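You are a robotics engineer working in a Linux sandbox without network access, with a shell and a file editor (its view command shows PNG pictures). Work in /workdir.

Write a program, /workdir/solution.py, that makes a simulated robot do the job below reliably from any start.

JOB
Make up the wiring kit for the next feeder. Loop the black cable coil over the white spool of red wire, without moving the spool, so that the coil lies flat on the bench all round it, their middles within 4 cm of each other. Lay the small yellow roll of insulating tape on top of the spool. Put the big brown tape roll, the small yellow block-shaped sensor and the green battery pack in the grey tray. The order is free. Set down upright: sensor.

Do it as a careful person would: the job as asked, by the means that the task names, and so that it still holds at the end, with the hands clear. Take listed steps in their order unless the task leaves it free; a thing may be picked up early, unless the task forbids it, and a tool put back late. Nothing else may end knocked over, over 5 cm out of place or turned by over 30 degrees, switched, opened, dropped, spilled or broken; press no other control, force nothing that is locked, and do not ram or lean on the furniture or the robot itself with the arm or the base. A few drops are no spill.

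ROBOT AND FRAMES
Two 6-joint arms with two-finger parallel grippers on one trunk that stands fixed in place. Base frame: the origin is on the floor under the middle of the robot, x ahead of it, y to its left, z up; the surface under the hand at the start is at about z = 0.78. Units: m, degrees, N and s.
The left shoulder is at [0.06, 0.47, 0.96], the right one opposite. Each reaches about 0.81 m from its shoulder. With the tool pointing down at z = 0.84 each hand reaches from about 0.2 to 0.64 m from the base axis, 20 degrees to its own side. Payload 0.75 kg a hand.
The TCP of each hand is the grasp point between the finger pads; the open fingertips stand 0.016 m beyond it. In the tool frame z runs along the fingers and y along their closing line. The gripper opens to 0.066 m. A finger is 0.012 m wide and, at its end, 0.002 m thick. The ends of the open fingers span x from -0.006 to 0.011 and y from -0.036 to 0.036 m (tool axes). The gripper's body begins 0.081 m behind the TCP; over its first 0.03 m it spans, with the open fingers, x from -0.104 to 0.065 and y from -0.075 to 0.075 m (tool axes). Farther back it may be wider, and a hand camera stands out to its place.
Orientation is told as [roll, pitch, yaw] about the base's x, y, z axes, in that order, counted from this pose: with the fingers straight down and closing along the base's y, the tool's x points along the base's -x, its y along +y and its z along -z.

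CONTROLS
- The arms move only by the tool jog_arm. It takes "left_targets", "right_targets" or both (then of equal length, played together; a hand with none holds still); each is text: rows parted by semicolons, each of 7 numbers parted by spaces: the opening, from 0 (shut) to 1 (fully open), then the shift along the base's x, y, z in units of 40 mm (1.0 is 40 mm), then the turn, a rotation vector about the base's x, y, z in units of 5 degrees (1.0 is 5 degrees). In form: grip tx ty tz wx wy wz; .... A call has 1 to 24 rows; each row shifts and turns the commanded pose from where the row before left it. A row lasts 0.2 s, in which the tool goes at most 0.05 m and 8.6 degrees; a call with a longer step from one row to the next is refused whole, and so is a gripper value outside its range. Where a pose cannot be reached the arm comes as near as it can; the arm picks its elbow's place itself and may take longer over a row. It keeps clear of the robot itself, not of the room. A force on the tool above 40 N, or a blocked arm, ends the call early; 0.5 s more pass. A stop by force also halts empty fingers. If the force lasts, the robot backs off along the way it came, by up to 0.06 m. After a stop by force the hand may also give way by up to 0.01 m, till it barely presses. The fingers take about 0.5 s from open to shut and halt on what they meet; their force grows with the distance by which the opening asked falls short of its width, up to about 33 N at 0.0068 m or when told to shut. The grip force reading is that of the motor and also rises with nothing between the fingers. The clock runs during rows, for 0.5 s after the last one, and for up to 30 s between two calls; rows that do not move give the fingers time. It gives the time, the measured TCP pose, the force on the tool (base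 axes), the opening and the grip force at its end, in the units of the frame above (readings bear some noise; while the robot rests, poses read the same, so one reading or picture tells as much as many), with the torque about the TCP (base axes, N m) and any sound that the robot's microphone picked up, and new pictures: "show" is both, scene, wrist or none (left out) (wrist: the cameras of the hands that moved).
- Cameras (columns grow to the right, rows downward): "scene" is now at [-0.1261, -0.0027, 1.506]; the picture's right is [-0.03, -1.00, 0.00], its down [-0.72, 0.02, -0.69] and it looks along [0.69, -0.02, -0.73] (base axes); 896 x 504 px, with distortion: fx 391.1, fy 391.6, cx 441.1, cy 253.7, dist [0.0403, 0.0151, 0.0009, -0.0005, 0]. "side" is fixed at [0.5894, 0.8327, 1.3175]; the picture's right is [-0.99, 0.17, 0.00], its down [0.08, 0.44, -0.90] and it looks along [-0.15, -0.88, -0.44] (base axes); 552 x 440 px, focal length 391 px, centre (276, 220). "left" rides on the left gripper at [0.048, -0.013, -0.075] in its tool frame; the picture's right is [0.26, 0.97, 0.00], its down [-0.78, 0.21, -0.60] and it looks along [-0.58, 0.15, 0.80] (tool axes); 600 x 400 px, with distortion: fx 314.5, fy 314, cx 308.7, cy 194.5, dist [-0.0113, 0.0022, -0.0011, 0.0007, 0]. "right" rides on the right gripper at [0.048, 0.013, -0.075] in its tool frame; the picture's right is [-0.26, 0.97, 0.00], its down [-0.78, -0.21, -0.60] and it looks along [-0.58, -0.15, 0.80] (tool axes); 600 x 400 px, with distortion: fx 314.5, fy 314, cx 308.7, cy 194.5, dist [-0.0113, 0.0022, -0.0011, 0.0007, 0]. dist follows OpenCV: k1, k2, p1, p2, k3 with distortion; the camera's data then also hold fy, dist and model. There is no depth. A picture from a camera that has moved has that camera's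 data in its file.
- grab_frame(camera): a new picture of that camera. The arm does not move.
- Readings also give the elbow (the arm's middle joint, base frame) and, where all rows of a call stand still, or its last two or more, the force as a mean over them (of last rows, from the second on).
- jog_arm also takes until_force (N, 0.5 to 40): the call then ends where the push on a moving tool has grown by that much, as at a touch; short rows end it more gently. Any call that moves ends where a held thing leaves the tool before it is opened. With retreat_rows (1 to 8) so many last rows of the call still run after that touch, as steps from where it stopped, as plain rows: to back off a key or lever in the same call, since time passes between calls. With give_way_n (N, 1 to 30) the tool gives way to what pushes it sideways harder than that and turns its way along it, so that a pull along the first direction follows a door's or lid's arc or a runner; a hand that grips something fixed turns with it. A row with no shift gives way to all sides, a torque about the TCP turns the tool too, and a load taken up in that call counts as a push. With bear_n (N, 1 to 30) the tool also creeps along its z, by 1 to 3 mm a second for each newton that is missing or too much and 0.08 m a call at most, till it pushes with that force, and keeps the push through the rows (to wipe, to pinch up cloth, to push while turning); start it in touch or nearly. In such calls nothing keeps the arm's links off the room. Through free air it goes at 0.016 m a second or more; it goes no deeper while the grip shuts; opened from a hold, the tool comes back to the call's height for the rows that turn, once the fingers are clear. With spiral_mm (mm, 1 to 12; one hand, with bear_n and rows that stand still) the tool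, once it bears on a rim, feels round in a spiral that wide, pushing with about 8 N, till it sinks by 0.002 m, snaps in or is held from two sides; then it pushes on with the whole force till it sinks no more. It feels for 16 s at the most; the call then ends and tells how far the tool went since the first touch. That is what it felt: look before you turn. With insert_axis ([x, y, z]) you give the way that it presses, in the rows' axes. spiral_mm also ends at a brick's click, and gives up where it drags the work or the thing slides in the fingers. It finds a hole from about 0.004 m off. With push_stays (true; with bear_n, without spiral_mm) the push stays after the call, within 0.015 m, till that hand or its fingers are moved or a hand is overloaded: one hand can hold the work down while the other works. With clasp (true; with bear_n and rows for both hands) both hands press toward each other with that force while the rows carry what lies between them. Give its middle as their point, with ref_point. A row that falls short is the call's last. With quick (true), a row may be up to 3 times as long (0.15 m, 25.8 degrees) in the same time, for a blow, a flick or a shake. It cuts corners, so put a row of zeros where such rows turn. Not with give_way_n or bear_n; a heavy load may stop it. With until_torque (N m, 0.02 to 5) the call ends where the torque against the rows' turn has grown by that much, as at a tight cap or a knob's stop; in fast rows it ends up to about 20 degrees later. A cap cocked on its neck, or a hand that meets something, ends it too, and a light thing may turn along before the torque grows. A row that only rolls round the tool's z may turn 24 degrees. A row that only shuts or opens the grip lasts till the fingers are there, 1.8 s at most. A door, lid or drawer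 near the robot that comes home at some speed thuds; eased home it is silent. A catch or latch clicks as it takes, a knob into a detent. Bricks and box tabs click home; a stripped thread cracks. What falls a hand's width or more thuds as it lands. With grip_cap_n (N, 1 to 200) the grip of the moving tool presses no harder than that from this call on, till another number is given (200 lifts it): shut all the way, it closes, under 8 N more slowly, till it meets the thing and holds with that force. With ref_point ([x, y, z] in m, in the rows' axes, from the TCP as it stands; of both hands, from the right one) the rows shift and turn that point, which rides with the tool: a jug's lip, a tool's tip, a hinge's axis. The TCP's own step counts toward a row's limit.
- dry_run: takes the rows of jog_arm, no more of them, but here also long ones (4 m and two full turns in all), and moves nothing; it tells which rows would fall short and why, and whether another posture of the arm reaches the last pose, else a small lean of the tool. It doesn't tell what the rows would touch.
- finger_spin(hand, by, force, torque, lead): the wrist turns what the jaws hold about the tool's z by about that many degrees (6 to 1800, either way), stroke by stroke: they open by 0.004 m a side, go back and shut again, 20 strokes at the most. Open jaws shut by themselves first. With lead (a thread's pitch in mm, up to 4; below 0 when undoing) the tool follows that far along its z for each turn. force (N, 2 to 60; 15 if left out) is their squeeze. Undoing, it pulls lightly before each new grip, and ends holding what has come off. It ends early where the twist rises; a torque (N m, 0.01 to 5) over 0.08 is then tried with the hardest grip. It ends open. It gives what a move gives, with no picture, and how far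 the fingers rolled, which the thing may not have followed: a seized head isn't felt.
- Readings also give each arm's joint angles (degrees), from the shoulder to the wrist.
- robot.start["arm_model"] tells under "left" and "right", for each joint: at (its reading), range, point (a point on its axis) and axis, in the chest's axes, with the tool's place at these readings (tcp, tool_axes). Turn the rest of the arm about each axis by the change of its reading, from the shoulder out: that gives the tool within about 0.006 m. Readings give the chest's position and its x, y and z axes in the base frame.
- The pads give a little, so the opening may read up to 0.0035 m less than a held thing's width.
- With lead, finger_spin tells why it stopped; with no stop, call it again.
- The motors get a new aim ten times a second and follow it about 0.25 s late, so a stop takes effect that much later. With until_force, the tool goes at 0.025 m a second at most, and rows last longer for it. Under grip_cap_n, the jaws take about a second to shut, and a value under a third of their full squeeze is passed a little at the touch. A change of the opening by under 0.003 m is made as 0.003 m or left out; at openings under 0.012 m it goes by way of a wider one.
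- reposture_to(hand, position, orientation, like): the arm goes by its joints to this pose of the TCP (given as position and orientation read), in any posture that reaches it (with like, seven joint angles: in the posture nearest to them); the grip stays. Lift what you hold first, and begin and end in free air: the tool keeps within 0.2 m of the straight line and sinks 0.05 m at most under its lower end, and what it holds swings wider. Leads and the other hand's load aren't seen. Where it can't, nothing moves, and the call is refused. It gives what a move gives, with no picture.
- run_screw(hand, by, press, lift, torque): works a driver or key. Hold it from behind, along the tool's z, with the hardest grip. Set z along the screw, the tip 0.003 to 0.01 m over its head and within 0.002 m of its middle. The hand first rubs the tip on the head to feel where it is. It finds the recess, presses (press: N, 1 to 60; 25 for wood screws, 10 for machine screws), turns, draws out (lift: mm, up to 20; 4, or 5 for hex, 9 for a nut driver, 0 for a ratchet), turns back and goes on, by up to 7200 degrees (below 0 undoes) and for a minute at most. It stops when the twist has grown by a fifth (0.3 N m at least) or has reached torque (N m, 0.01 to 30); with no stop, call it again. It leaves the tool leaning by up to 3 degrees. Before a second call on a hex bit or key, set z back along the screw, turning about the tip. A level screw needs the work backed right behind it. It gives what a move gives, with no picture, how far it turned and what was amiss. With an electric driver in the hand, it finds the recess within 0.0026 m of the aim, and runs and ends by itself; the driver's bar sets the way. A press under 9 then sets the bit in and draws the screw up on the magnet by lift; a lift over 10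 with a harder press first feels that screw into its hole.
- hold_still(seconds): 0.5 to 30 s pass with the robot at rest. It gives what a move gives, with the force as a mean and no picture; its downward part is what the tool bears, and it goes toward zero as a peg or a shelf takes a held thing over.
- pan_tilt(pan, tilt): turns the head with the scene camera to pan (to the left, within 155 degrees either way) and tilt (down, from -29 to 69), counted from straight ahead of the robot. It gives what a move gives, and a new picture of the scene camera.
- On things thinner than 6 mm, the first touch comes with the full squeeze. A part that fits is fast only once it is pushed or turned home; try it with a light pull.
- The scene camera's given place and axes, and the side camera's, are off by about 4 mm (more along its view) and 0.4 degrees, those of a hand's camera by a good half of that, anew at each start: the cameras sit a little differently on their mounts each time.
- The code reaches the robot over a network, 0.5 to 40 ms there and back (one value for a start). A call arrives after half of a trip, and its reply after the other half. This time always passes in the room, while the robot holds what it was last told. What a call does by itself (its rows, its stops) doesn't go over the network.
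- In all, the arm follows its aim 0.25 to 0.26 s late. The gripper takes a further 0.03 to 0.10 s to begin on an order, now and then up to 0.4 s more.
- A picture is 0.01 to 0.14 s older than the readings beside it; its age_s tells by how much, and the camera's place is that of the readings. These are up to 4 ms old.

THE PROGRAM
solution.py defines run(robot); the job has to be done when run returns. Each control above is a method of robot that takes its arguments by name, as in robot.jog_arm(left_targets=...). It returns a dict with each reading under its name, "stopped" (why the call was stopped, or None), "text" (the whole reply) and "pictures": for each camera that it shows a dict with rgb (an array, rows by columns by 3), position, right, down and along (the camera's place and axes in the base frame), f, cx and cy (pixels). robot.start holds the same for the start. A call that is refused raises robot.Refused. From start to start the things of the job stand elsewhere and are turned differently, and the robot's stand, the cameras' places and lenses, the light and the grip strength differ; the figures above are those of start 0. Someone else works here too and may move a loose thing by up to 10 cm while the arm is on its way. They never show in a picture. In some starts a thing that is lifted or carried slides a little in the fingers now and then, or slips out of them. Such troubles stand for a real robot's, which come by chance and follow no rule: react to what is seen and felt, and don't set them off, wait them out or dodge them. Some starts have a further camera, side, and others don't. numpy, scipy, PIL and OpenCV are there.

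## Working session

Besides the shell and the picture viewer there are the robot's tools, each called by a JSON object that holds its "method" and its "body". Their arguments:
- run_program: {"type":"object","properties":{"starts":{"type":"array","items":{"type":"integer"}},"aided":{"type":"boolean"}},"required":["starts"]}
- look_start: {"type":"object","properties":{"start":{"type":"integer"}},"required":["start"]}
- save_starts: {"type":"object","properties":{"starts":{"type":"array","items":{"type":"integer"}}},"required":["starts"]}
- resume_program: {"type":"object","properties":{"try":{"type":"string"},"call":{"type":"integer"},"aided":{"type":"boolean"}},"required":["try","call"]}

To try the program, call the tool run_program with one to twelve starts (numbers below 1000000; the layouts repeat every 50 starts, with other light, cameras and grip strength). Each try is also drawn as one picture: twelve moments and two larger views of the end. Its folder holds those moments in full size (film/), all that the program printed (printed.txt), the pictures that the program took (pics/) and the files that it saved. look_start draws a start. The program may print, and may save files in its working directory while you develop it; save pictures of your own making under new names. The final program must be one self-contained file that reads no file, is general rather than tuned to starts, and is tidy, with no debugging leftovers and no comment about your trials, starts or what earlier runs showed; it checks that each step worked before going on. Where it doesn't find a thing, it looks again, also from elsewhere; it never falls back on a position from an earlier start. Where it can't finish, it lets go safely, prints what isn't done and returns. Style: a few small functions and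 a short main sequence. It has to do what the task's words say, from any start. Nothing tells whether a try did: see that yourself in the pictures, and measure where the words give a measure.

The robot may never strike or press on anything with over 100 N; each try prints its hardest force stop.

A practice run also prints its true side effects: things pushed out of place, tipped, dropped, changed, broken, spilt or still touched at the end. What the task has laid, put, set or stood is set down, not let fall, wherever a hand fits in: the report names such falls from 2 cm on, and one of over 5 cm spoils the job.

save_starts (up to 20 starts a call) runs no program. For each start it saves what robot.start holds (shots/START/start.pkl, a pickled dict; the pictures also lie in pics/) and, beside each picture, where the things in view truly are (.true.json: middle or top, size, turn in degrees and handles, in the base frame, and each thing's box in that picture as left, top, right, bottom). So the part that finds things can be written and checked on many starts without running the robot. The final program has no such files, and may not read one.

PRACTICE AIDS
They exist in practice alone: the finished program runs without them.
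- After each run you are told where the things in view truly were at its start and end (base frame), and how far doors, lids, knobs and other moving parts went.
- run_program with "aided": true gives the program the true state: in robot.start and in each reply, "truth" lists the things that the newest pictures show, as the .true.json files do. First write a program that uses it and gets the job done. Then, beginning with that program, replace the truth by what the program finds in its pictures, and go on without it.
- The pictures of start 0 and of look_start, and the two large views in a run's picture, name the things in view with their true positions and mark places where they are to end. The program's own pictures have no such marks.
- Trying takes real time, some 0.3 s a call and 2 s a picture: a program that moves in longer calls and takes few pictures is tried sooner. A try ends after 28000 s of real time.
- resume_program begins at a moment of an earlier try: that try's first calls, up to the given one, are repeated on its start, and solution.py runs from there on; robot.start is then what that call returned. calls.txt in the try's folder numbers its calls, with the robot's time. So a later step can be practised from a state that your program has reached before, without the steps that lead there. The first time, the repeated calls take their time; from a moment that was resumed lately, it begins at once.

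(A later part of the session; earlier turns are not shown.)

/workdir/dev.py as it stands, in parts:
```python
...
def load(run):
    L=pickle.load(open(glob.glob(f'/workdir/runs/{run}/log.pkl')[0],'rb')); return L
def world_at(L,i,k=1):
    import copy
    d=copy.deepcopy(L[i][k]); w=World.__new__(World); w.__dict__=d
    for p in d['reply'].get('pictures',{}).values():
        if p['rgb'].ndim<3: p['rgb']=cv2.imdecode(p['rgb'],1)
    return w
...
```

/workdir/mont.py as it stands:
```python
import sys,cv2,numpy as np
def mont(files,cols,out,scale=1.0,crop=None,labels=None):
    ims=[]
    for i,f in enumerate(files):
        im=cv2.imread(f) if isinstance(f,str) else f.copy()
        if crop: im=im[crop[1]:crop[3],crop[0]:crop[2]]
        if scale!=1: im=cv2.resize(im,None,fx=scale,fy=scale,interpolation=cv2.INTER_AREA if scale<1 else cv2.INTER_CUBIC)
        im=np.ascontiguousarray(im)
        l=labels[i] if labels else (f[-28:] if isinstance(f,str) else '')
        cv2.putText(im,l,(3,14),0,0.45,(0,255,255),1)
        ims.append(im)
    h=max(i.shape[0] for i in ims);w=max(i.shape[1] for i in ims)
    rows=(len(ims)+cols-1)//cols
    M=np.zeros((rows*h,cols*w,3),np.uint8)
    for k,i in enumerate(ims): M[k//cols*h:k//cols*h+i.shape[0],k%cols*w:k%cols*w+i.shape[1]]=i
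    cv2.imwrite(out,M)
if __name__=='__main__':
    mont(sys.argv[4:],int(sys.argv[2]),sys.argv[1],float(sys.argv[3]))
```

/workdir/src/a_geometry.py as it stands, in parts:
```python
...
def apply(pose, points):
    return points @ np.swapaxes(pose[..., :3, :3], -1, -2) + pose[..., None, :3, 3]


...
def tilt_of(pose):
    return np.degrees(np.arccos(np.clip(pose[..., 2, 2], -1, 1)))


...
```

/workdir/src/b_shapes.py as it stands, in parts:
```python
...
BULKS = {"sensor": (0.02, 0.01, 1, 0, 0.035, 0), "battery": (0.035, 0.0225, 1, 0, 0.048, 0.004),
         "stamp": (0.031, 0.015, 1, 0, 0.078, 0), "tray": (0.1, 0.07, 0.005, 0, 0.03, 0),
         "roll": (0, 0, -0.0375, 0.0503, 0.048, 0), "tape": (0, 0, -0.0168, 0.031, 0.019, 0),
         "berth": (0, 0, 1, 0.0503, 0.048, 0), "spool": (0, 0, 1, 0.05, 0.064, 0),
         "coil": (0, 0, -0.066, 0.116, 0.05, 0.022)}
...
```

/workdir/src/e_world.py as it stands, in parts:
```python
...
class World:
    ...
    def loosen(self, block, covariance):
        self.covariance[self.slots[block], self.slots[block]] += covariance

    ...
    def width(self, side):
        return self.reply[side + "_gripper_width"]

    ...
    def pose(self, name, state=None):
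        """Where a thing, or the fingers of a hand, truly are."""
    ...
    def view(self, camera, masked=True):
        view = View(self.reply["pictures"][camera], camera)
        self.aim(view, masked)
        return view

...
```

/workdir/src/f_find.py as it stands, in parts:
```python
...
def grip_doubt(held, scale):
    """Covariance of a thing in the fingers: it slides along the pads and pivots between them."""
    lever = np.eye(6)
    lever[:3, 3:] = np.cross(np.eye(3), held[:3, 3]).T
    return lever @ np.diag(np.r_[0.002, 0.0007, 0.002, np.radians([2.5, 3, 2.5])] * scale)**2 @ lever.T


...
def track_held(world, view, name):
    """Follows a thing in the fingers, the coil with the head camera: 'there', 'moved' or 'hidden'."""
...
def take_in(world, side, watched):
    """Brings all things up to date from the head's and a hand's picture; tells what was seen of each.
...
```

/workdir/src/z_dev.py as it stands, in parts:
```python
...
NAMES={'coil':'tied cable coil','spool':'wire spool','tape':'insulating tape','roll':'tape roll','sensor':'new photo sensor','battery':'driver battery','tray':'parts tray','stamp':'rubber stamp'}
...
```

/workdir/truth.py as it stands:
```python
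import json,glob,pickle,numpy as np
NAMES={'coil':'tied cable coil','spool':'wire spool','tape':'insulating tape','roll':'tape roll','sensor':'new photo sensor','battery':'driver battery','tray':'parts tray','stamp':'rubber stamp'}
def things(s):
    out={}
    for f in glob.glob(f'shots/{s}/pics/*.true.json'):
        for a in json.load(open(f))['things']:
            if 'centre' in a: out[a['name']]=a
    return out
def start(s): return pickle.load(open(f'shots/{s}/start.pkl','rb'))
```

```bash
cd /workdir; python3 sm.py 019 | sed 's/down\[[^]]*\]/down/g' | fold -w 250
```

```text
== 019_start10 | tape r1.5 t-0 w0.0136 down | coil r2.5 t-0 w0.0468 L12:coil@s*:moved0.61/0.3e(0,3,-3 tilt 7/9) sag15 L14:coil@s*:moved0.60/0.2e(0,3,-2 tilt 1/1) <the coil (moved)> sag16 down | roll l2.7 t35 w0.0144 down | sensor l3.7 t23 w0.0388 dow
n | battery l6.1 t45 w0.0444 down | None none | None none <The kit is made up.> <cpu 107 calls 194 looks 45>
== 019_start16 | tape r3.1 t20 w0.0139 down | coil r2.5 t-0 w0.0505 L13:coil@s*:moved0.72/0.8e(1,0,4 tilt 6/9) sag15 down | roll l2.2 t28 w0.0139 L22:roll@l*:moved0.66/0.3e(8,-3,-10 tilt 9/3) down | sensor l0.6 t8 w0.0387 down | battery l3.4 t15 L36:
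sens@s:gone0.11/1.0e(2,0,2,1d) w0.0446 L37:sens@s:gone0.19/1.0e(2,0,2,1d) down L41:sens@s:moved0.39/0.5e(26,-1,-6,-3d tilt 90/0) | None none | None none <Not done: the sensor is not upright in the tray> <cpu 146 calls 177 looks 43>
== 019_start19 | tape r1.8 t-0 w0.0135 down | coil r2.7 t-0 L10:coil@s:moved0.82/0.9e(7,4,-1) <the coil (moved)> | coil r2.0 t-0 w0.0494 sag17 down | roll l1.6 t20 w0.012 down | sensor l0.2 t7 w0.0387 down | battery l1.7 t15 w0.0445 !! 155 (left): th
e held thing left the tool ['heard: thud'] L39:batt@s:found0.66/1.0e(9,2,0,-0d) | battery l1.7 t15 w0.0445 down | None none | None none <The kit is made up.> <cpu 111 calls 196 looks 49>
== 019_start22 L0:sens@s:found0.40/1.0e(7,0,1,5d) | tray l2.1 t20 w0.0024 down | tape r1.5 t-0 w0.0137 down | coil r2.7 t-0 w0.0503 sag10 down | roll l2.9 t35 w0.0143 down | sensor l2.5 t-23 w0.0187 down | battery l4.7 t23 w0.0444 L41:batt@l*:moved0.
46/0.7e(3,-6,-1,-1d tilt 1/2) down | None none | None none <The kit is made up.> <cpu 164 calls 197 looks 46>
== 019_start25 L0:sens@s:found0.38/1.0e(5,5,1,-1d) | tray l0.1 t-0 w0.0022 down | tape l2.5 t20 w0.0139 down | coil r3.6 t8 w0.0508 !! 82 (right): the held thing left the tool [] L16:coil@s:found0.72/1.0e(2,0,-1) | coil r3.6 t-0 w0.0493 L20:coil@s*:m
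oved0.48/0.7e(-10,6,10 tilt 4/18) L21:coil@s*:moved0.32/0.5e(-5,6,8 tilt 2/15) L21:tape@s:moved0.53/0.4e(10,4,-16 tilt 0/142) !! 103 (right): F 40 N L22:coil@s*:moved0.33/0.5e(-5,5,-6 tilt 9/27) !! 111 (right): F 40 N L23:coil@s*:moved0.39/0.5e(-1,3,
-10 tilt 12/27) !! 116 (right): F 40 N L24:coil@s*:moved0.39/0.5e(0,2,-12 tilt 15/29) sag21 L26:coil@s*:moved0.54/0.7e(-3,0,-12 tilt 1/16) <the coil (moved)> sag23 L29:coil@s*:moved0.53/0.7e(-2,1,-12 tilt 0/13) <the coil (moved)> sag24 down | tape l2
.6 t20 L36:tape@l:gone0.12/0.5e(1,2,-17 tilt 0/140) <the tape (gone)> L37:tape@s:found0.56/0.8e(14,6,-20 tilt 0/130) | tape l7.2 t20 L39:tape@l:gone0.07/0.6e(0,11,-16 tilt 0/141) <the tape (gone)> L40:tape@s:found0.53/0.9e(10,5,-16 tilt 0/134) | coil
 r4.0 t-8 w0.0484 L44:coil@s*:moved0.51/0.8e(2,-8,-1 tilt 35/28) L45:coil@s*:moved0.68/0.4e(-1,0,3 tilt 4/10) !! 216 (right): F 40 N <there is no way to set the coil down> sag38 <the coil is caught on something> sag38 <the coil is caught on something
> <there is no way to set the coil down> <there is no way to set the coil down> <there is no way to set the coil down> <there is no way to set the coil down> <there is no way to set the coil down> <there is no way to set the coil down> <there is no w
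ay to set the coil down> <there is no way to set the coil down> <there is no way to set the coil down> <there is no way to set the coil down> <there is no way to set the coil down> <there is no way to set the coil down> <there is no way to set the co
il down> <there is no way to set the coil down> <there is no way to set the coil down> <there is no way to set the coil down> <there is no way to set the coil down> <there is no way to set the coil down> <there is no way to set the coil down> <there 
is no way to set the coil down> <there is no way to set the coil down> <there is no way to set the coil down> <there is no way to set the coil down> <there is no way to set the coil down> <there is no way to set the coil down> sag34 down | roll l3.8 
t-0 w0.0115 L89:tray@l:moved0.80/0.4e(-2,0,0,0d) down L92:tape@l:gone0.11/0.7e(10,5,-16 tilt 0/134) | tape l5.1 t20 L94:tape@l:gone0.16/0.6e(8,5,-16 tilt 0/134) <the tape (gone)> L95:tape@s:found0.05/1.0 L95:tape@l:found0.38/0.5e(132,83,-196 tilt 90/
124) L95:tape@l:found0.15/0.8e(-123,79,-188 tilt 90/122) L95:tape@r:found0.06/0.5e(36,-246,-229 tilt 90/123) L95:tape@r:found0.05/0.5e(37,-246,-229 tilt 90/123) | sensor l1.6 t-22 L96:tape@s:moved0.55/0.7e(52,52,-87 tilt 90/122) L96:tape@l:gone0.35/0
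.4e(52,52,-87 tilt 90/122) w0.0387 L100:tape@s:moved0.52/1.0e(-11,-7,22 tilt 90/180) down | battery l0.5 t8 L104:tape@l:moved0.76/0.5e(-2,1,1 tilt 0/180) w0.0446 down <Not done: the insulating tape is not on the spool; the coil is not round the spool
> <cpu 524 calls 487 looks 112>
== 019_start27 | tape r3.0 t28 w0.0148 down | coil r2.3 t-0 w0.046 sag8 down | roll l2.6 t35 w0.0148 down | sensor l1.5 t-15 w0.0388 down | battery l3.8 t30 L35:batt@s:moved0.59/0.8e(2,7,0,-3d) <the battery (moved)> | battery l3.8 t30 w0.0444 down | 
None none | None none <The kit is made up.> <cpu 115 calls 173 looks 45>
== 019_start28 | tape r2.0 t10 w0.0137 down | coil r2.8 t-0 L10:coil@s:moved0.68/0.9e(1,-2,-2) <the coil (moved)> | coil r2.7 t-0 w0.0503 L14:coil@s*:moved0.72/0.5e(-3,-2,-2 tilt 9/10) sag17 down | roll l1.7 t20 w0.013 down | sensor l0.6 t7 w0.0389 d
own | battery l2.2 t23 w0.0445 !! 170 (left): the held thing left the tool [] L38:batt@s:found0.43/1.0e(2,-5,0,0d) L38:batt@l:found0.49/0.9e(-1,-3,0,1d) | battery l2.4 t23 w0.0445 {c200 miss -1.5 0.5 -6.1} down | None none | None none <The kit is mad
e up.> <cpu 273 calls 210 looks 48>
== 019_start29 | tray l9.1 t28 w0.0024 down | tape r2.7 t20 w0.0134 down | coil r3.5 t-0 w0.0502 L16:coil@s*:moved0.60/0.5e(-1,3,0 tilt 6/7) sag14 down | roll l6.0 t42 w0.0156 {c128 miss 2.8 1.8 7.3} {c133 miss 4. -0.1 10.4} down | sensor l2.1 t30 w0
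.0187 down | None none | None none <Not done: the battery pack is not in the tray> <cpu 86 calls 177 looks 38>
== 019_start3 | tray r8.0 t20 w0.0025 down | tape r1.5 t-0 w0.0132 down | coil r2.5 t-0 w0.0467 sag12 down | roll l4.2 t48 {c107 miss 0.5 -2.8 8.9} !! 109 (left): F 40 N | roll l4.2 t48 {c122 miss 0.8 -2.7 8.8} !! 124 (left): F 40 N | roll l4.2 t48 {
c138 miss 1. -2.8 9.1} !! 140 (left): F 40 N | roll l4.2 t48 {c154 miss 0. -2.4 9.1} !! 156 (left): F 42 N | roll l4.2 t48 {c168 miss -0.1 -2.1 8.9} !! 170 (left): F 40 N | roll l4.2 t48 !! 184 (left): F 40 N | roll l4.2 t48 {c195 miss 0.2 -2.2 9.} !
! 197 (left): F 40 N | sensor l3.2 t38 w0.0187 down | None none | None none <Not done: the tape roll is not in the tray; the battery pack is not in the tray> <cpu 151 calls 239 looks 51>
== 019_start31 | tray l1.8 t28 w0.0023 down | tape r1.5 t-0 w0.0129 down | coil r2.2 t-8 w0.0505 sag10 down | roll l2.9 t35 w0.0155 down | sensor l3.2 t-22 w0.0389 down | battery l5.2 t37 w0.0446 L41:sens@s:gone0.22/0.6e(3,3,2,0d) L42:sens@s:gone0.14
/0.7e(3,3,2,0d) down L45:sens@s:gone0.16/0.9e(3,3,2,0d) | None none | None none <The kit is made up.> <cpu 226 calls 187 looks 47>
```

View /workdir/runs/019_start25/film.png

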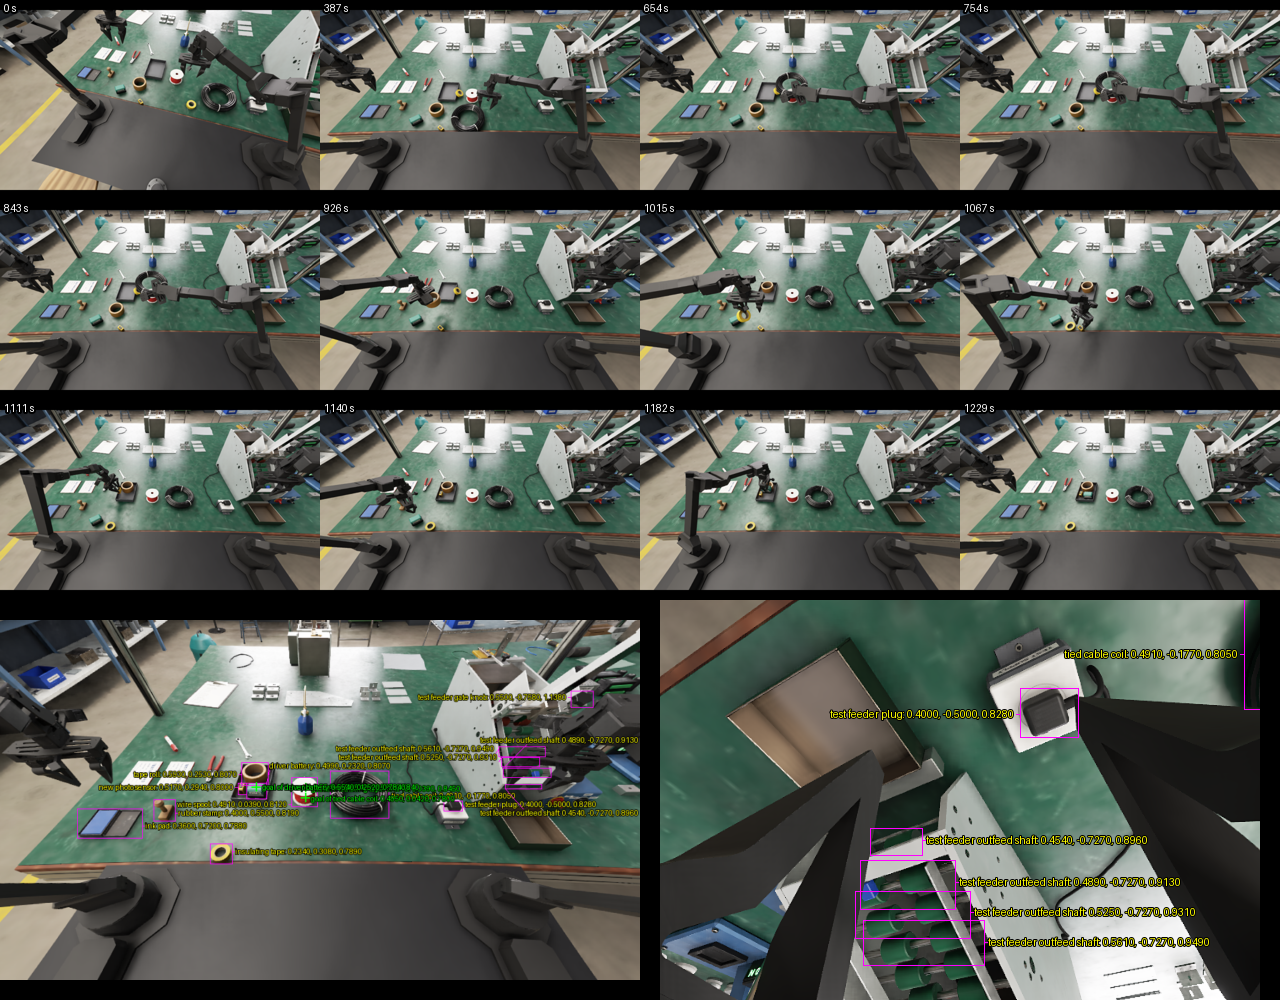

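```bash
cd /workdir; sed -n 1,75p runs/019_start25/out.txt | cut -c1-260; cat vw.py
```

```text
  L0 c7 t30 survey spoo@s:found0.68/1.0e(8,3,0) coil@s:found0.69/1.0e(5,1,-1) roll@s:found0.51/1.0e(7,6,0) tape@s:found0.68/1.0e(4,4,1) tray@s:found0.51/1.0 stam@s:found0.76/1.0e(9,10,-5,2d) batt@s:found0.47/1.0e(6,6,0,-1d) sens@s:found0.38/1.0e(5,5,1,-1d) sen
PLAN tray left cost 0.1 tilt -0 w 0.005 q [-18.  33.  58.   0.  66. -16.] goal [0.556 0.236 0.78 ]
  L1 c11 t44 l spoo@s:0.66/1.0 coil@s:0.71/1.0 roll@s:0.56/1.0 tape@s:0.69/1.0 tray@s:0.55/1.0 stam@s:0.75/1.0 batt@s:0.49/1.0 sens@s:0.48/1.0 tray@l:0.83/0.4e(3,1,0,0d)
  L2 c13 t48 l spoo@s:0.67/1.0 coil@s:0.68/1.0 roll@s:0.58/1.0 tape@s:0.68/1.0 tray@s:0.58/0.8 stam@s:0.77/0.8 batt@s:0.48/1.0 sens@s:0.50/1.0 tray@l:0.53/0.4e(2,1,0,0d)
  L3 c17 t54 l spoo@s:0.67/1.0 coil@s:0.68/1.0 roll@s:0.62/1.0 tape@s:0.68/1.0 tray@s:0.59/0.7 stam@s:0.81/0.5 batt@s:0.49/1.0 sens@s:0.49/1.0 tray@l:0.51/0.5e(2,1,0,0d)
    shut c20 width 0.0022 33.1
    let go c21 tray lowest 2.5 tilt 0.1 F [-20.8, 6.2, 1.4] 0.0025
  L4 c26 t68 l spoo@s:0.67/1.0 coil@s:0.70/1.0 roll@s:0.56/1.0 tape@s:0.68/1.0 tray@s:0.57/0.9 stam@s:0.75/1.0 batt@s:0.49/1.0 sens@s:0.48/1.0 tray@l:0.81/0.5e(2,1,0,-0d)
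PLAN tape left cost 2.5 tilt 20 w 0.014 q [-45.  35.  50.  -6.  55.  18.] goal [0.498 0.043 0.844]
  L5 c29 t77 l coil@s:0.68/1.0 roll@s:0.61/0.6 tape@s:0.71/0.7 batt@s:0.49/1.0 sens@s:0.38/1.0 tape@l:0.87/1.0e(0,3,1)
  L6 c32 t84 l coil@s:0.62/0.9 tray@s:0.50/0.5 sens@s:0.36/1.0 tape@l:0.85/0.8e(0,2,1)
  L7 c38 t95 l spoo@s:0.83/0.3 coil@s:0.67/0.9 tray@s:0.49/0.6 stam@s:0.49/0.4 sens@s:0.37/1.0 coil@l:0.35/0.3e(2,-2,-2) tape@l:0.86/0.8e(0,1,1)
    shut c39 width 0.0139 33.4
  L8 c43 t107 l coil@s:0.72/0.8 roll@s:0.87/0.2 batt@s:0.41/0.4 sens@s:0.36/1.0 tape@l*:0.78/0.6e(0,1,-1 tilt 7/6)
  L9 c46 t118 l spoo@s:0.60/0.7 coil@s:0.68/1.0 roll@s:0.51/1.0 tray@s:0.57/0.6 batt@s:0.49/1.0 sens@s:0.40/1.0 tape@l*:0.75/0.5e(0,2,0)
    goal c47 tape held [0.006 0.023 0.023] sag 14 q [-45.  33.  40.  -5.  71.  32.] z 0.844
  L10 c49 t124 l spoo@s:0.60/0.6 coil@s:0.68/1.0 roll@s:0.51/1.0 tray@s:0.60/0.6 batt@s:0.49/1.0 sens@s:0.38/1.0 tape@l*:0.71/0.6e(0,1,1 tilt 0/1)
    move c51 tol 0.002 miss [-0.6 -0.7 -5.7] [-0.1  0.2  0.2] F [16.2, -16.8, 0.5]
  L11 c52 t131 l spoo@s:0.61/0.5 coil@s:0.69/1.0 roll@s:0.51/1.0 tray@s:0.59/0.5 batt@s:0.48/1.0 sens@s:0.39/1.0 spoo@l:0.85/0.3e(1,1,0) tape@l*:0.60/0.6e(1,2,1 tilt 0/1)
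    let go c60 tape lowest 0.3 tilt 1.1 F [2.6, -1.1, 11.1] 0.0136
  L12 c66 t153 l spoo@s:0.59/0.9 coil@s:0.68/1.0 roll@s:0.51/1.0 tape@s:0.72/0.8 tray@s:0.54/0.8 batt@s:0.49/1.0 sens@s:0.39/1.0 spoo@l:0.76/0.4e(0,1,0) tape@l:0.65/1.0e(1,1,1)
PLAN coil right cost 3.6 tilt 8 w 0.050 q [ 51.  29.  49.  -1.  62. -83.] goal [0.492 0.039 0.78 ]
  L13 c71 t170 r spoo@s:0.59/0.9 coil@s:0.70/0.4 roll@s:0.51/1.0 tape@s:0.68/1.0 tray@s:0.52/1.0 stam@s:0.75/1.0 batt@s:0.47/1.0 sens@s:0.39/1.0 coil@r:0.59/0.8e(2,-1,-2)
  L14 c73 t175 r spoo@s:0.59/0.9 coil@s:0.68/0.3 roll@s:0.52/1.0 tape@s:0.67/1.0 tray@s:0.51/1.0 stam@s:0.75/1.0 batt@s:0.47/1.0 sens@s:0.37/1.0 coil@r:0.48/0.8e(2,-1,-2)
  L15 c79 t186 r spoo@s:0.59/0.9 coil@s:0.65/0.3 roll@s:0.52/1.0 tape@s:0.67/1.0 tray@s:0.51/1.0 stam@s:0.75/1.0 batt@s:0.47/1.0 sens@s:0.38/1.0 coil@r:0.53/0.8e(3,-1,-2)
    shut c80 width 0.0508 33.0
    !! 82 stopped in row 8 (right hand): the held thing left the tool; the commanded pose is now the measured one []
Setback: the right arm stopped: stopped in row 8 (right hand): the held thing left the tool; the commanded pose is now the measured one
  L16 c87 t203 survey spoo@s:0.59/0.9 coil@s:found0.72/1.0e(2,0,-1) roll@s:0.51/1.0 tape@s:0.67/1.0 tray@s:0.50/1.0 stam@s:0.75/1.0 batt@s:0.47/1.0 sens@s:0.38/1.0
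PLAN coil right cost 3.6 tilt -0 w 0.050 q [50. 29. 49. -1. 62. 96.] goal [0.492 0.04  0.78 ]
  L17 c90 t213 r spoo@s:0.59/0.9 coil@s:0.73/0.9 roll@s:0.51/1.0 tape@s:0.68/1.0 tray@s:0.52/1.0 stam@s:0.75/1.0 batt@s:0.47/1.0 sens@s:0.38/1.0 coil@r:0.67/0.5e(-1,-3,-1)
  L18 c92 t218 r spoo@s:0.59/0.9 coil@s:0.75/0.8 roll@s:0.51/1.0 tape@s:0.67/1.0 tray@s:0.51/1.0 stam@s:0.74/1.0 batt@s:0.47/1.0 sens@s:0.38/1.0 coil@r:0.70/0.6e(-2,-3,-1)
  L19 c96 t227 r spoo@s:0.60/0.9 coil@s:0.75/0.7 roll@s:0.52/1.0 tape@s:0.67/1.0 tray@s:0.52/1.0 stam@s:0.75/1.0 batt@s:0.47/1.0 sens@s:0.37/1.0 coil@r:0.60/0.7e(-3,-3,-1)
    shut c97 width 0.0493 32.9
  L20 c100 t237 r spoo@s:0.60/0.9 coil@s*:moved0.48/0.7e(-10,6,10 tilt 4/18) roll@s:0.50/1.0 tape@s:0.67/1.0 tray@s:0.51/1.0 stam@s:0.75/1.0 batt@s:0.47/1.0 sens@s:0.38/1.0
  L21 c102 t245 r spoo@s:0.56/0.4 coil@s*:moved0.32/0.5e(-5,6,8 tilt 2/15) roll@s:0.51/1.0 tape@s:moved0.53/0.4e(10,4,-16 tilt 0/142) tray@s:0.47/0.8 stam@s:0.75/1.0 batt@s:0.48/1.0 sens@s:0.37/1.0
    !! 103 stopped in row 4 (right hand): the force on the tool passed its limit at 40 N (the readings are from after the stop); the commanded pose is now the measured one []
Setback: the right arm stopped: stopped in row 4 (right hand): the force on the tool passed its limit at 40 N (the readings are from after the stop); the commanded pose is now the measured one
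  L22 c109 t258 r coil@s*:moved0.33/0.5e(-5,5,-6 tilt 9/27) roll@s:0.50/1.0 tray@s:0.49/0.8 stam@s:0.75/1.0 batt@s:0.48/1.0 sens@s:0.38/1.0 spoo@r:0.71/0.2e(2,2,0)
    !! 111 stopped in row 3 (right hand): the force on the tool passed its limit at 40 N (the readings are from after the stop); the commanded pose is now the measured one []
Setback: the right arm stopped: stopped in row 3 (right hand): the force on the tool passed its limit at 40 N (the readings are from after the stop); the commanded pose is now the measured one
  L23 c115 t269 r spoo@s:0.53/0.5 coil@s*:moved0.39/0.5e(-1,3,-10 tilt 12/27) roll@s:0.51/1.0 tray@s:0.49/0.8 stam@s:0.75/1.0 batt@s:0.47/1.0 sens@s:0.37/1.0 spoo@r:0.59/0.4e(2,2,0)
    !! 116 stopped in row 4 (right hand): the force on the tool passed its limit at 40 N (the readings are from after the stop); the commanded pose is now the measured one []
Setback: the right arm stopped: stopped in row 4 (right hand): the force on the tool passed its limit at 40 N (the readings are from after the stop); the commanded pose is now the measured one
  L24 c122 t283 r coil@s*:moved0.39/0.5e(0,2,-12 tilt 15/29) roll@s:0.51/1.0 tray@s:0.51/0.8 stam@s:0.73/1.0 batt@s:0.47/1.0 sens@s:0.38/1.0
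  L25 c126 t293 r coil@s*:0.62/0.7e(-3,1,-12 tilt 2/18) roll@s:0.51/1.0 tape@s:0.39/0.8 tray@s:0.47/0.8 stam@s:0.75/1.0 batt@s:0.48/1.0 sens@s:0.37/1.0
    goal c128 coil held [-0.016  0.082  0.052] sag 21 q [54. 51. 70. 22. 69. 40.] z 0.779
  L26 c131 t305 r spoo@s:0.58/0.3 coil@s*:moved0.54/0.7e(-3,0,-12 tilt 1/16) roll@s:0.51/1.0 tape@s:0.65/0.8 tray@s:0.45/1.0 stam@s:0.75/1.0 batt@s:0.47/1.0 sens@s:0.36/1.0
Setback: the coil is not where it was (moved)
  L27 c136 t315 r coil@s*:0.60/0.8e(-3,1,-12 tilt 2/16) roll@s:0.51/1.0 tape@s:0.41/0.8 tray@s:0.46/0.9 stam@s:0.74/1.0 batt@s:0.47/1.0 sens@s:0.37/1.0
  L28 c139 t324 r coil@s*:0.61/0.8e(-2,2,-13 tilt 1/14) roll@s:0.51/1.0 tape@s:0.38/0.7 tray@s:0.47/0.8 stam@s:0.75/1.0 batt@s:0.47/1.0 sens@s:0.38/1.0
    goal c140 coil held [-0.018  0.082  0.053] sag 23 q [53. 49. 67. 24. 72. 39.] z 0.779
  L29 c142 t333 r spoo@s:0.57/0.3 coil@s*:moved0.53/0.7e(-2,1,-12 tilt 0/13) roll@s:0.51/1.0 tape@s:0.68/0.9 tray@s:0.47/1.0 stam@s:0.75/1.0 batt@s:0.48/1.0 sens@s:0.38/1.0
Setback: the coil is not where it was (moved)
  L30 c147 t342 r coil@s*:0.63/0.8e(-2,1,-12 tilt 1/13) roll@s:0.50/1.0 tape@s:0.41/0.7 tray@s:0.46/0.8 stam@s:0.75/1.0 batt@s:0.47/1.0 sens@s:0.36/1.0
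  L31 c150 t351 r coil@s*:0.61/0.7e(-2,2,-13 tilt 0/12) roll@s:0.51/1.0 tape@s:0.45/0.8 tray@s:0.46/0.9 stam@s:0.75/1.0 batt@s:0.48/1.0 sens@s:0.38/1.0
    goal c150 coil held [-0.02   0.083  0.052] sag 24 q [52. 48. 65. 25. 75. 39.] z 0.779
  L32 c152 t358 r spoo@s:0.57/0.3 coil@s*:0.55/0.7e(-2,2,-13 tilt 0/11) roll@s:0.51/1.0 tape@s:0.66/0.9 tray@s:0.46/1.0 stam@s:0.75/1.0 batt@s:0.47/1.0 sens@s:0.38/1.0
  L33 c155 t366 r spoo@s:0.63/0.6 coil@s*:0.36/0.8e(-2,1,-12 tilt 0/11) roll@s:0.51/1.0 tape@s:0.66/0.9 tray@s:0.45/1.0 stam@s:0.75/1.0 batt@s:0.47/1.0 sens@s:0.38/1.0
    let go c161 coil lowest -8.1 tilt 1.0 F [5.9, 2.8, 5.1] 0.0456
  L34 c167 t387 r spoo@s:0.67/0.6 coil@s:0.55/1.0 roll@s:0.52/1.0 tape@s:0.67/0.9 tray@s:0.45/1.0 stam@s:0.73/1.0 batt@s:0.47/1.0 sens@s:0.38/1.0 coil@r:0.44/0.5e(1,-1,-2)
PLAN tape left cost 2.6 tilt 20 w 0.014 q [-46.  35.  51.  12.  58. -36.] goal [0.493 0.041 0.844]
  L35 c172 t405 l spoo@s:0.65/1.0 coil@s:0.58/1.0 roll@s:0.51/1.0 tape@s:0.76/0.3 tray@s:0.51/0.4 stam@s:0.74/0.9 batt@s:0.49/1.0 sens@s:0.38/1.0 spoo@l:0.67/0.3e(1,2,0) tray@l:0.49/0.7e(0,0,0,1d)
  L36 c174 t414 l spoo@s:0.65/1.0 coil@s:0.60/1.0 roll@s:0.51/1.0 tray@s:0.50/0.4 stam@s:0.87/0.3 batt@s:0.48/1.0 sens@s:0.40/1.0 tape@l:gone0.12/0.5e(1,2,-17 tilt 0/140) tray@l:0.34/0.5e(0,0,0,1d)
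Setback: the tape is not where it was (gone)
  L37 c179 t430 survey spoo@s:0.67/1.0 coil@s:0.53/1.0 roll@s:0.51/1.0 tape@s:found0.56/0.8e(14,6,-20 tilt 0/130) tray@s:0.46/1.0 stam@s:0.75/1.0 batt@s:0.47/1.0 sens@s:0.38/1.0
PLAN tape left cost 7.2 tilt 20 w 0.014 q [-45.  35.  51.  -6.  55.  17.] goal [0.493 0.041 0.844]
  L38 c182 t442 l spoo@s:0.65/0.9 coil@s:0.54/1.0 roll@s:0.52/1.0 tape@s:0.55/0.4 tray@s:0.51/0.6 stam@s:0.82/0.4 batt@s:0.49/1.0 sens@s:0.38/1.0 spoo@l:0.89/0.2e(1,2,0) tape@l:0.26/0.9e(9,6,-19 tilt 0/130) tray@l:0.36/0.5e(0,1,0,1d)
  L39 c188 t456 l spoo@s:0.64/0.9 coil@s:0.62/1.0 roll@s:0.51/1.0 tray@s:0.56/0.5 batt@s:0.49/1.0 sens@s:0.37/1.0 tape@l:gone0.07/0.6e(0,11,-16 tilt 0/141)
Setback: the tape is not where it was (gone)
  L40 c194 t475 survey spoo@s:0.67/1.0 coil@s:0.55/1.0 roll@s:0.52/1.0 tape@s:found0.53/0.9e(10,5,-16 tilt 0/134) tray@s:0.42/0.9 stam@s:0.74/1.0 batt@s:0.47/1.0 sens@s:0.37/1.0
PLAN coil right cost 4.0 tilt -8 w 0.050 q [  48.   30.   52.    2.   60. -103.] goal [0.489 0.033 0.78 ]
  L41 c198 t491 r spoo@s:0.57/0.3 coil@s:0.55/0.9 roll@s:0.52/1.0 tape@s:0.52/0.9 tray@s:0.40/0.9 stam@s:0.74/1.0 batt@s:0.47/1.0 sens@s:0.39/1.0 coil@r:0.39/0.8e(0,-2,-2)
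  L42 c200 t496 r spoo@s:0.67/0.3 coil@s:0.52/0.8 roll@s:0.52/1.0 tape@s:0.52/0.9 tray@s:0.42/0.9 stam@s:0.74/1.0 batt@s:0.47/1.0 sens@s:0.39/1.0 coil@r:0.41/0.8e(0,-2,-2)
  L43 c206 t509 r spoo@s:0.71/0.4 coil@s:0.51/0.8 roll@s:0.52/1.0 tape@s:0.54/0.9 tray@s:0.41/0.9 stam@s:0.75/1.0 batt@s:0.47/1.0 sens@s:0.38/1.0 coil@r:0.44/0.9e(0,-2,-1)
from dev import *
import sys
# usage: run:L:cam:name ...   yellow = expected, red = after, green = truth
ims=[]; cache={}
for a in sys.argv[1:]:
    run,i,cam,name=a.split(':')[:4]; i=int(i); L=cache.get(run) or cache.setdefault(run,load(run)); w0,w1=world_at(L,i,0),world_at(L,i,1)
    if cam=='s': cam='scene'
    else: cam='left' if cam=='l' else 'right'
    w0.reply=w1.reply; v=w0.view(cam); items=[]
    if name in w0.poses: items.append((SHAPES[name],w0.pose(name),(0,255,255)))
    if name in w1.poses: items.append((SHAPES[name],w1.pose(name),(0,0,255)))
    if cam=='scene' and items: im=np.zeros((280,420,3),'uint8'); im[:,70:350]=draw(v,items,280,w0.others(name),gamma=.7)
    else: im=cv2.resize(draw(v,items or [(SHAPES['tray'],w1.pose('tray'),(0,0,0))],420,w0.others(name),crop=False,gamma=.7),(420,280))
    cv2.putText(im,a,(3,12),0,.42,(255,255,255),1); ims.append(im)
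ims+=[ims[0]*0]*(-len(ims)%3)
cv2.imwrite('v/a.png',np.vstack([np.hstack(ims[k:k+3]) for k in range(0,len(ims),3)]))
```

```bash
cd /workdir; export OMP_NUM_THREADS=1; python3 vw.py 019_start25:20:s:coil 019_start25:20:r:coil 019_start25:21:s:coil 019_start25:25:s:coil 019_start25:25:r:coil 019_start25:31:s:coil 019_start25:19:r:coil 019_start25:15:r:coil 019_start25:31:r:coil; cat dev.py
```

```text
import glob,pickle,json,time,cv2,numpy as np
exec(''.join(open(f).read() for f in sorted(glob.glob('/workdir/src/[a-y]_*.py'))))
from truth import *
from mont import mont
def tpose(a): return standing(a['centre'][0],a['centre'][1],a['foot_top_z'][0],a['yaw'])
def draw(view,items,size=300,others=(),crop=True,gamma=.8):
    """items: list of (shape,pose,colour)"""
    px=np.vstack([view.project(apply(p,s.corners)) for s,p,_ in items]).clip([0,0],view.clear.shape[::-1])
    c=(px.min(0)+px.max(0))/2; h=np.ptp(px,axis=0).max()*.6+4
    k=size/2/h; W=(size,size)
    if not crop: k=size/view.clear.shape[1]; W=(size,int(view.clear.shape[0]*k)); o=np.zeros(2)
    else: o=size/2-k*c
    M=np.array([[k,0,o[0]],[0,k,o[1]]])
    im=view.image[:,:,::-1].clip(0,1)**gamma; im=im.copy(); im[view.clear==0]+=np.float32([.15,0,.15])
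    im=(cv2.warpAffine(im,M,W,flags=cv2.INTER_CUBIC).clip(0,1)*255).astype('uint8')
    for s,p,col in items:
        ol=Outline(view,s,p,others)
        for q in ol.pixels: cv2.circle(im,tuple(((q*k+o)*8).clip(-1e5,1e5).astype(int)),8,col,-1,cv2.LINE_AA,3)
    return im
def load(run):
    L=pickle.load(open(glob.glob(f'/workdir/runs/{run}/log.pkl')[0],'rb')); return L
def world_at(L,i,k=1):
    import copy
    d=copy.deepcopy(L[i][k]); w=World.__new__(World); w.__dict__=d
    for p in d['reply'].get('pictures',{}).values():
        if p['rgb'].ndim<3: p['rgb']=cv2.imdecode(p['rgb'],1)
    return w
def pic(w,cam,g=.6): return ((w.reply['pictures'][cam]['rgb'][:,:,::-1]/255)**g*255).astype('uint8')
```

View /workdir/v/a.png

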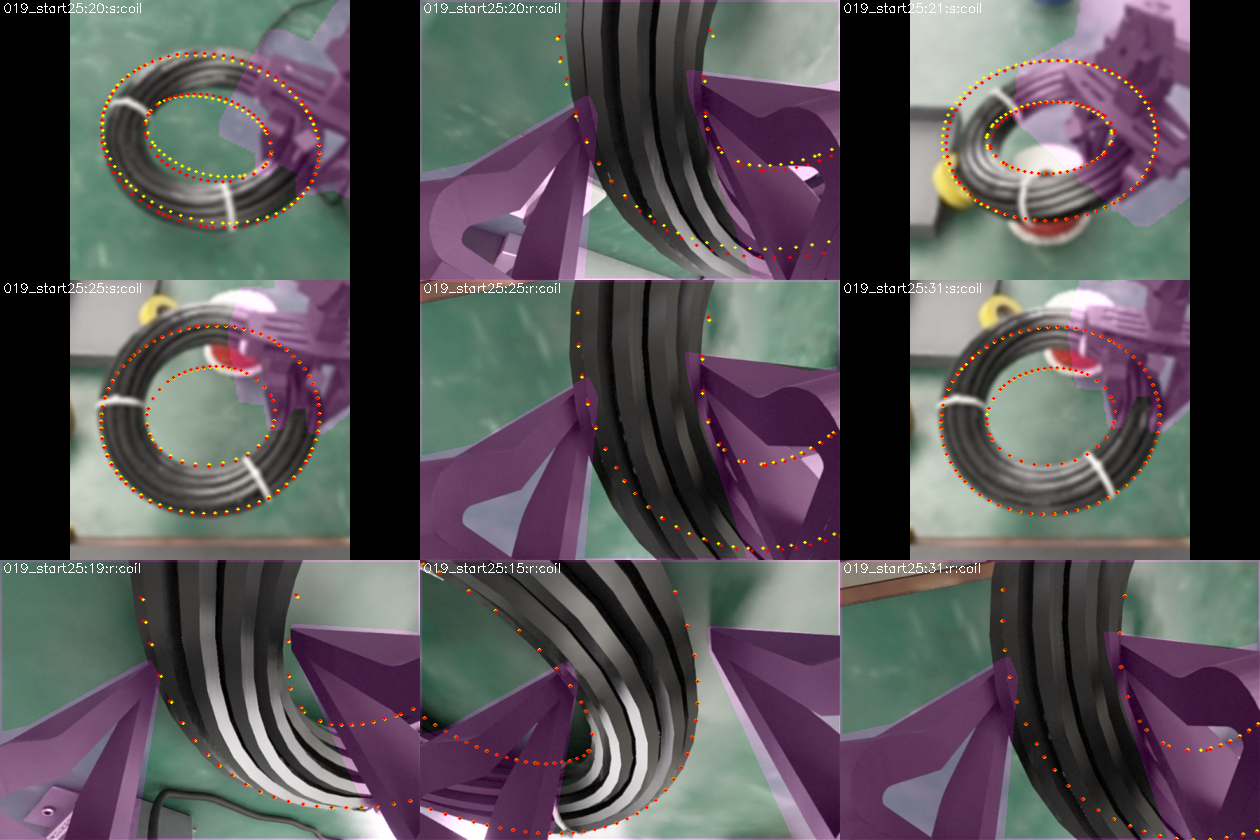

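```bash
cd /workdir; export OMP_NUM_THREADS=1; ls runs | awk -F_ '{print $1}' | uniq -c | tr '\n' ';'; cat > c1.py <<'E'
from dev import *
import os
out=[]
for d in sorted(glob.glob('runs/01[2-9]_*')):
    if not os.path.exists(d+'/log.pkl'): continue
    try: L=pickle.load(open(d+'/log.pkl','rb'))
    except Exception as e: print(d,e); continue
    for i,pair in enumerate(L):
        if isinstance(pair,tuple) and pair[0] and pair[0]['holders'].get('coil') and len(pair[0]['reply'].get('pictures',{}))==2:
            out.append((d[5:],i,pair))
print(len(out), collections.Counter(a[:3] for a,_,_ in out)); pickle.dump(out,open('coilset.pkl','wb'))
print([t for t in out[-1][2][0]['reply']['truth'] if 'coil' in t['name']])
E
python3 c1.py; cat rp.py | head -30
```

```text
      1 003;      3 005;      1 006;      1 007;      2 008;      3 009;      2 010;      4 011;      8 012;      1 013;      1 014;     10 015;      4 016;      1 017;      6 018;     10 019;231 Counter({'019': 96, '015': 50, '012': 42, '018': 22, '016': 21})
[{'name': 'tied cable coil', 'centre': [0.418, -0.181, 0.819], 'size': [0.234, 0.234, 0.05], 'yaw': 179.0, 'tilt': 1, 'foot_top_z': [0.791, 0.847]}]
import dev,sys,os
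from dev import *
from multiprocessing import Pool
Q=[0,0,0]
_l=dev.likeliest
def lk(name,ss,*a):
    r=_l(name,ss,*a); Q[:]=r[0].match,r[0].shown,ss[0].match,r[1]; return r
dev.likeliest=lk
def err(w,n):
    a=[t for t in w.reply.get('truth',[]) if t['name']==NAMES[n] and 'centre' in t]
    if not a: return None
    a=a[0]; p=w.pose(n); return np.r_[(apply(p,np.array([[0,0,BULKS[n][4]/2]]))[0]-a['centre'])*1000,0 if n in ROUND else wrapped(yaw_of(p)-a['yaw'],180),tilt_of(p)-a['tilt']].round().astype(int)
def one(run):
    L=load(run); out=[]; cnt=collections.Counter()
    for i in range(len(L)):
        w=world_at(L,i,0); cams=list(w.reply['pictures']); side=[c for c in cams if c in SIDES]
        if not side or i==0 or L[i][0]['reply']['time']!=L[i][1]['reply']['time']: continue
        for n,h in w.holders.items():
            if h: w.loosen(n,grip_doubt(w.poses[n],.4))
        for cam in ('scene',side[0]):
            v=w.view(cam)
            for n in [n for n in SEARCH_ORDER if n in w.poses]:
                Q[:]=0,0,0,0; e0=err(w,n); r=(track_held if w.holders[n] else track)(w,v,n); e1=err(w,n); cnt[cam[0]+r[0]]+=1
                if r in('gone','moved') or Q[3] or (r=='hidden' and Q[0]): out.append(f"L{i}:{n[:4]}@{cam[0]}{'*'*bool(w.holders[n])}:{r}{'!'*int(Q[3])} {Q[0]:.2f}/{Q[1]:.1f}({Q[2]:.2f})"+(f' {e0}>{e1}' if Q[3] and r!='hidden' else ''))
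    return run+' '+str(dict(cnt))+'\n  '+' | '.join(out)
if __name__=='__main__':
    runs=[os.path.basename(d) for a in sys.argv[1:] for d in sorted(glob.glob(f'runs/{a}*'))]
    with Pool(2) as P:
        for l in P.imap(one,runs): print(l)
```

```bash
cd /workdir; export OMP_NUM_THREADS=1; cat > c2.py <<'E'
import dev,sys,os
from dev import *
from multiprocessing import Pool
exec(os.environ.get('X',''),dev.__dict__)
S=pickle.load(open('coilset.pkl','rb'))
def err(w,n='coil'):
    a=[t for t in w.reply.get('truth',[]) if t['name']==NAMES[n] and 'centre' in t]
    if not a: return None
    a=a[0]; p=w.pose(n); return np.r_[(apply(p,np.array([[0,0,BULKS[n][4]/2]]))[0]-a['centre'])*1000,tilt_of(p)-a['tilt'],a['tilt']].round().astype(int)
def one(k):
    run,i,pair=S[k]; w=world_at([pair],0,0); side=w.holders['coil']; t=time.time()
    if w.width(side)<.01: return None
    w.loosen('coil',grip_doubt(w.poses['coil'],.4)); e0=err(w)
    if e0 is None: return None
    r=dev.take_in(w,side,None)['coil'] if os.environ.get('ALL') else dev.coil_only(w,side) if hasattr(dev,'coil_only') else dev.track_held(w,w.view('scene'),'coil')
    return k,run,i,r,e0,err(w),time.time()-t
if __name__=='__main__':
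    ks=[k for k in range(len(S)) if not (S[k][0]=='019_start25' and 48<S[k][1]<80)]
    with Pool(2) as P: R=[r for r in P.map(one,ks) if r]
    E=np.array([r[5] for r in R]); print(len(R),'rms',np.sqrt((E[:,:4]**2).mean(0)).round(1),'t',np.mean([r[-1] for r in R]).round(2),collections.Counter(r[3] for r in R))
    for r in R:
        if np.abs(r[5][:3]).max()>7 or abs(r[5][3])>5: print(*r[:6])
E
time python3 c2.py
```

```text
200 rms [3.3 3.2 4.  4.5] t 0.18 Counter({'there': 163, 'moved': 33, 'hidden': 4})
83 015_start9 19 moved [ -1   9  14 -24  25] [ -4   0  -5 -12  25]
84 015_start9 20 there [ -4   0  -5 -14  14] [ -3  -1  -3 -11  14]
85 015_start9 21 there [ -1  -1  -4 -11  12] [-1 -2 -4 -9 12]
86 015_start9 22 there [-1 -2 -4 -9  9] [ 0 -2 -4 -7  9]
87 015_start9 23 there [-1 -1 -3 -6  7] [-1 -1 -3 -6  7]
103 016_start21 17 moved [ -2   7   7 -11  11] [-3  8  2 -3 11]
130 018_start26 26 moved [  9   0   7 -10  11] [ 8  0 -6 -2 11]
155 019_start25 20 moved [-10   5  12 -18  18] [-10   6  10 -14  18]
156 019_start25 21 moved [ -8   9  11 -14  15] [ -5   6   8 -13  15]
157 019_start25 22 moved [ -8   8   1 -22  27] [ -5   5  -6 -18  27]
158 019_start25 23 moved [ -4   6  -8 -17  27] [ -1   3 -10 -15  27]
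159 019_start25 24 moved [ -2   3 -11 -15  29] [  0   2 -12 -14  29]
160 019_start25 25 there [ -2   0 -11 -18  18] [ -3   1 -12 -16  18]
161 019_start25 26 moved [ -3   0 -11 -16  16] [ -3   0 -12 -15  16]
162 019_start25 27 there [ -3   1 -12 -15  16] [ -3   1 -12 -14  16]
163 019_start25 28 there [ -3   2 -12 -13  14] [ -2   2 -13 -13  14]
164 019_start25 29 moved [ -3   1 -12 -13  13] [ -2   1 -12 -13  13]
165 019_start25 30 there [ -2   1 -12 -13  13] [ -2   1 -12 -12  13]
166 019_start25 31 there [ -2   2 -13 -12  12] [ -2   2 -13 -12  12]
167 019_start25 32 there [ -2   2 -13 -11  11] [ -2   2 -13 -11  11]
168 019_start25 33 there [ -3   1 -13 -11  11] [ -2   1 -12 -11  11]
169 019_start25 44 moved [  9   5  48 -27  28] [ 2 -8 -1  7 28]
170 019_start25 45 moved [-1 -5 -7 -9 10] [-1  0  3 -6 10]
210 019_start27 13 there [-2  8  1 -2  2] [-2  8  1 -1  2]
211 019_start27 14 there [-2  8  0 -1  1] [-1  8  0 -1  1]
213 019_start27 16 there [ 0  8  1 -2  2] [-1  8  1 -2  2]
221 019_start29 19 there [-1  3 10 -8  8] [-1  4 10 -8  8]
real	0m20.412s
user	0m35.243s
sys	0m3.573s
```

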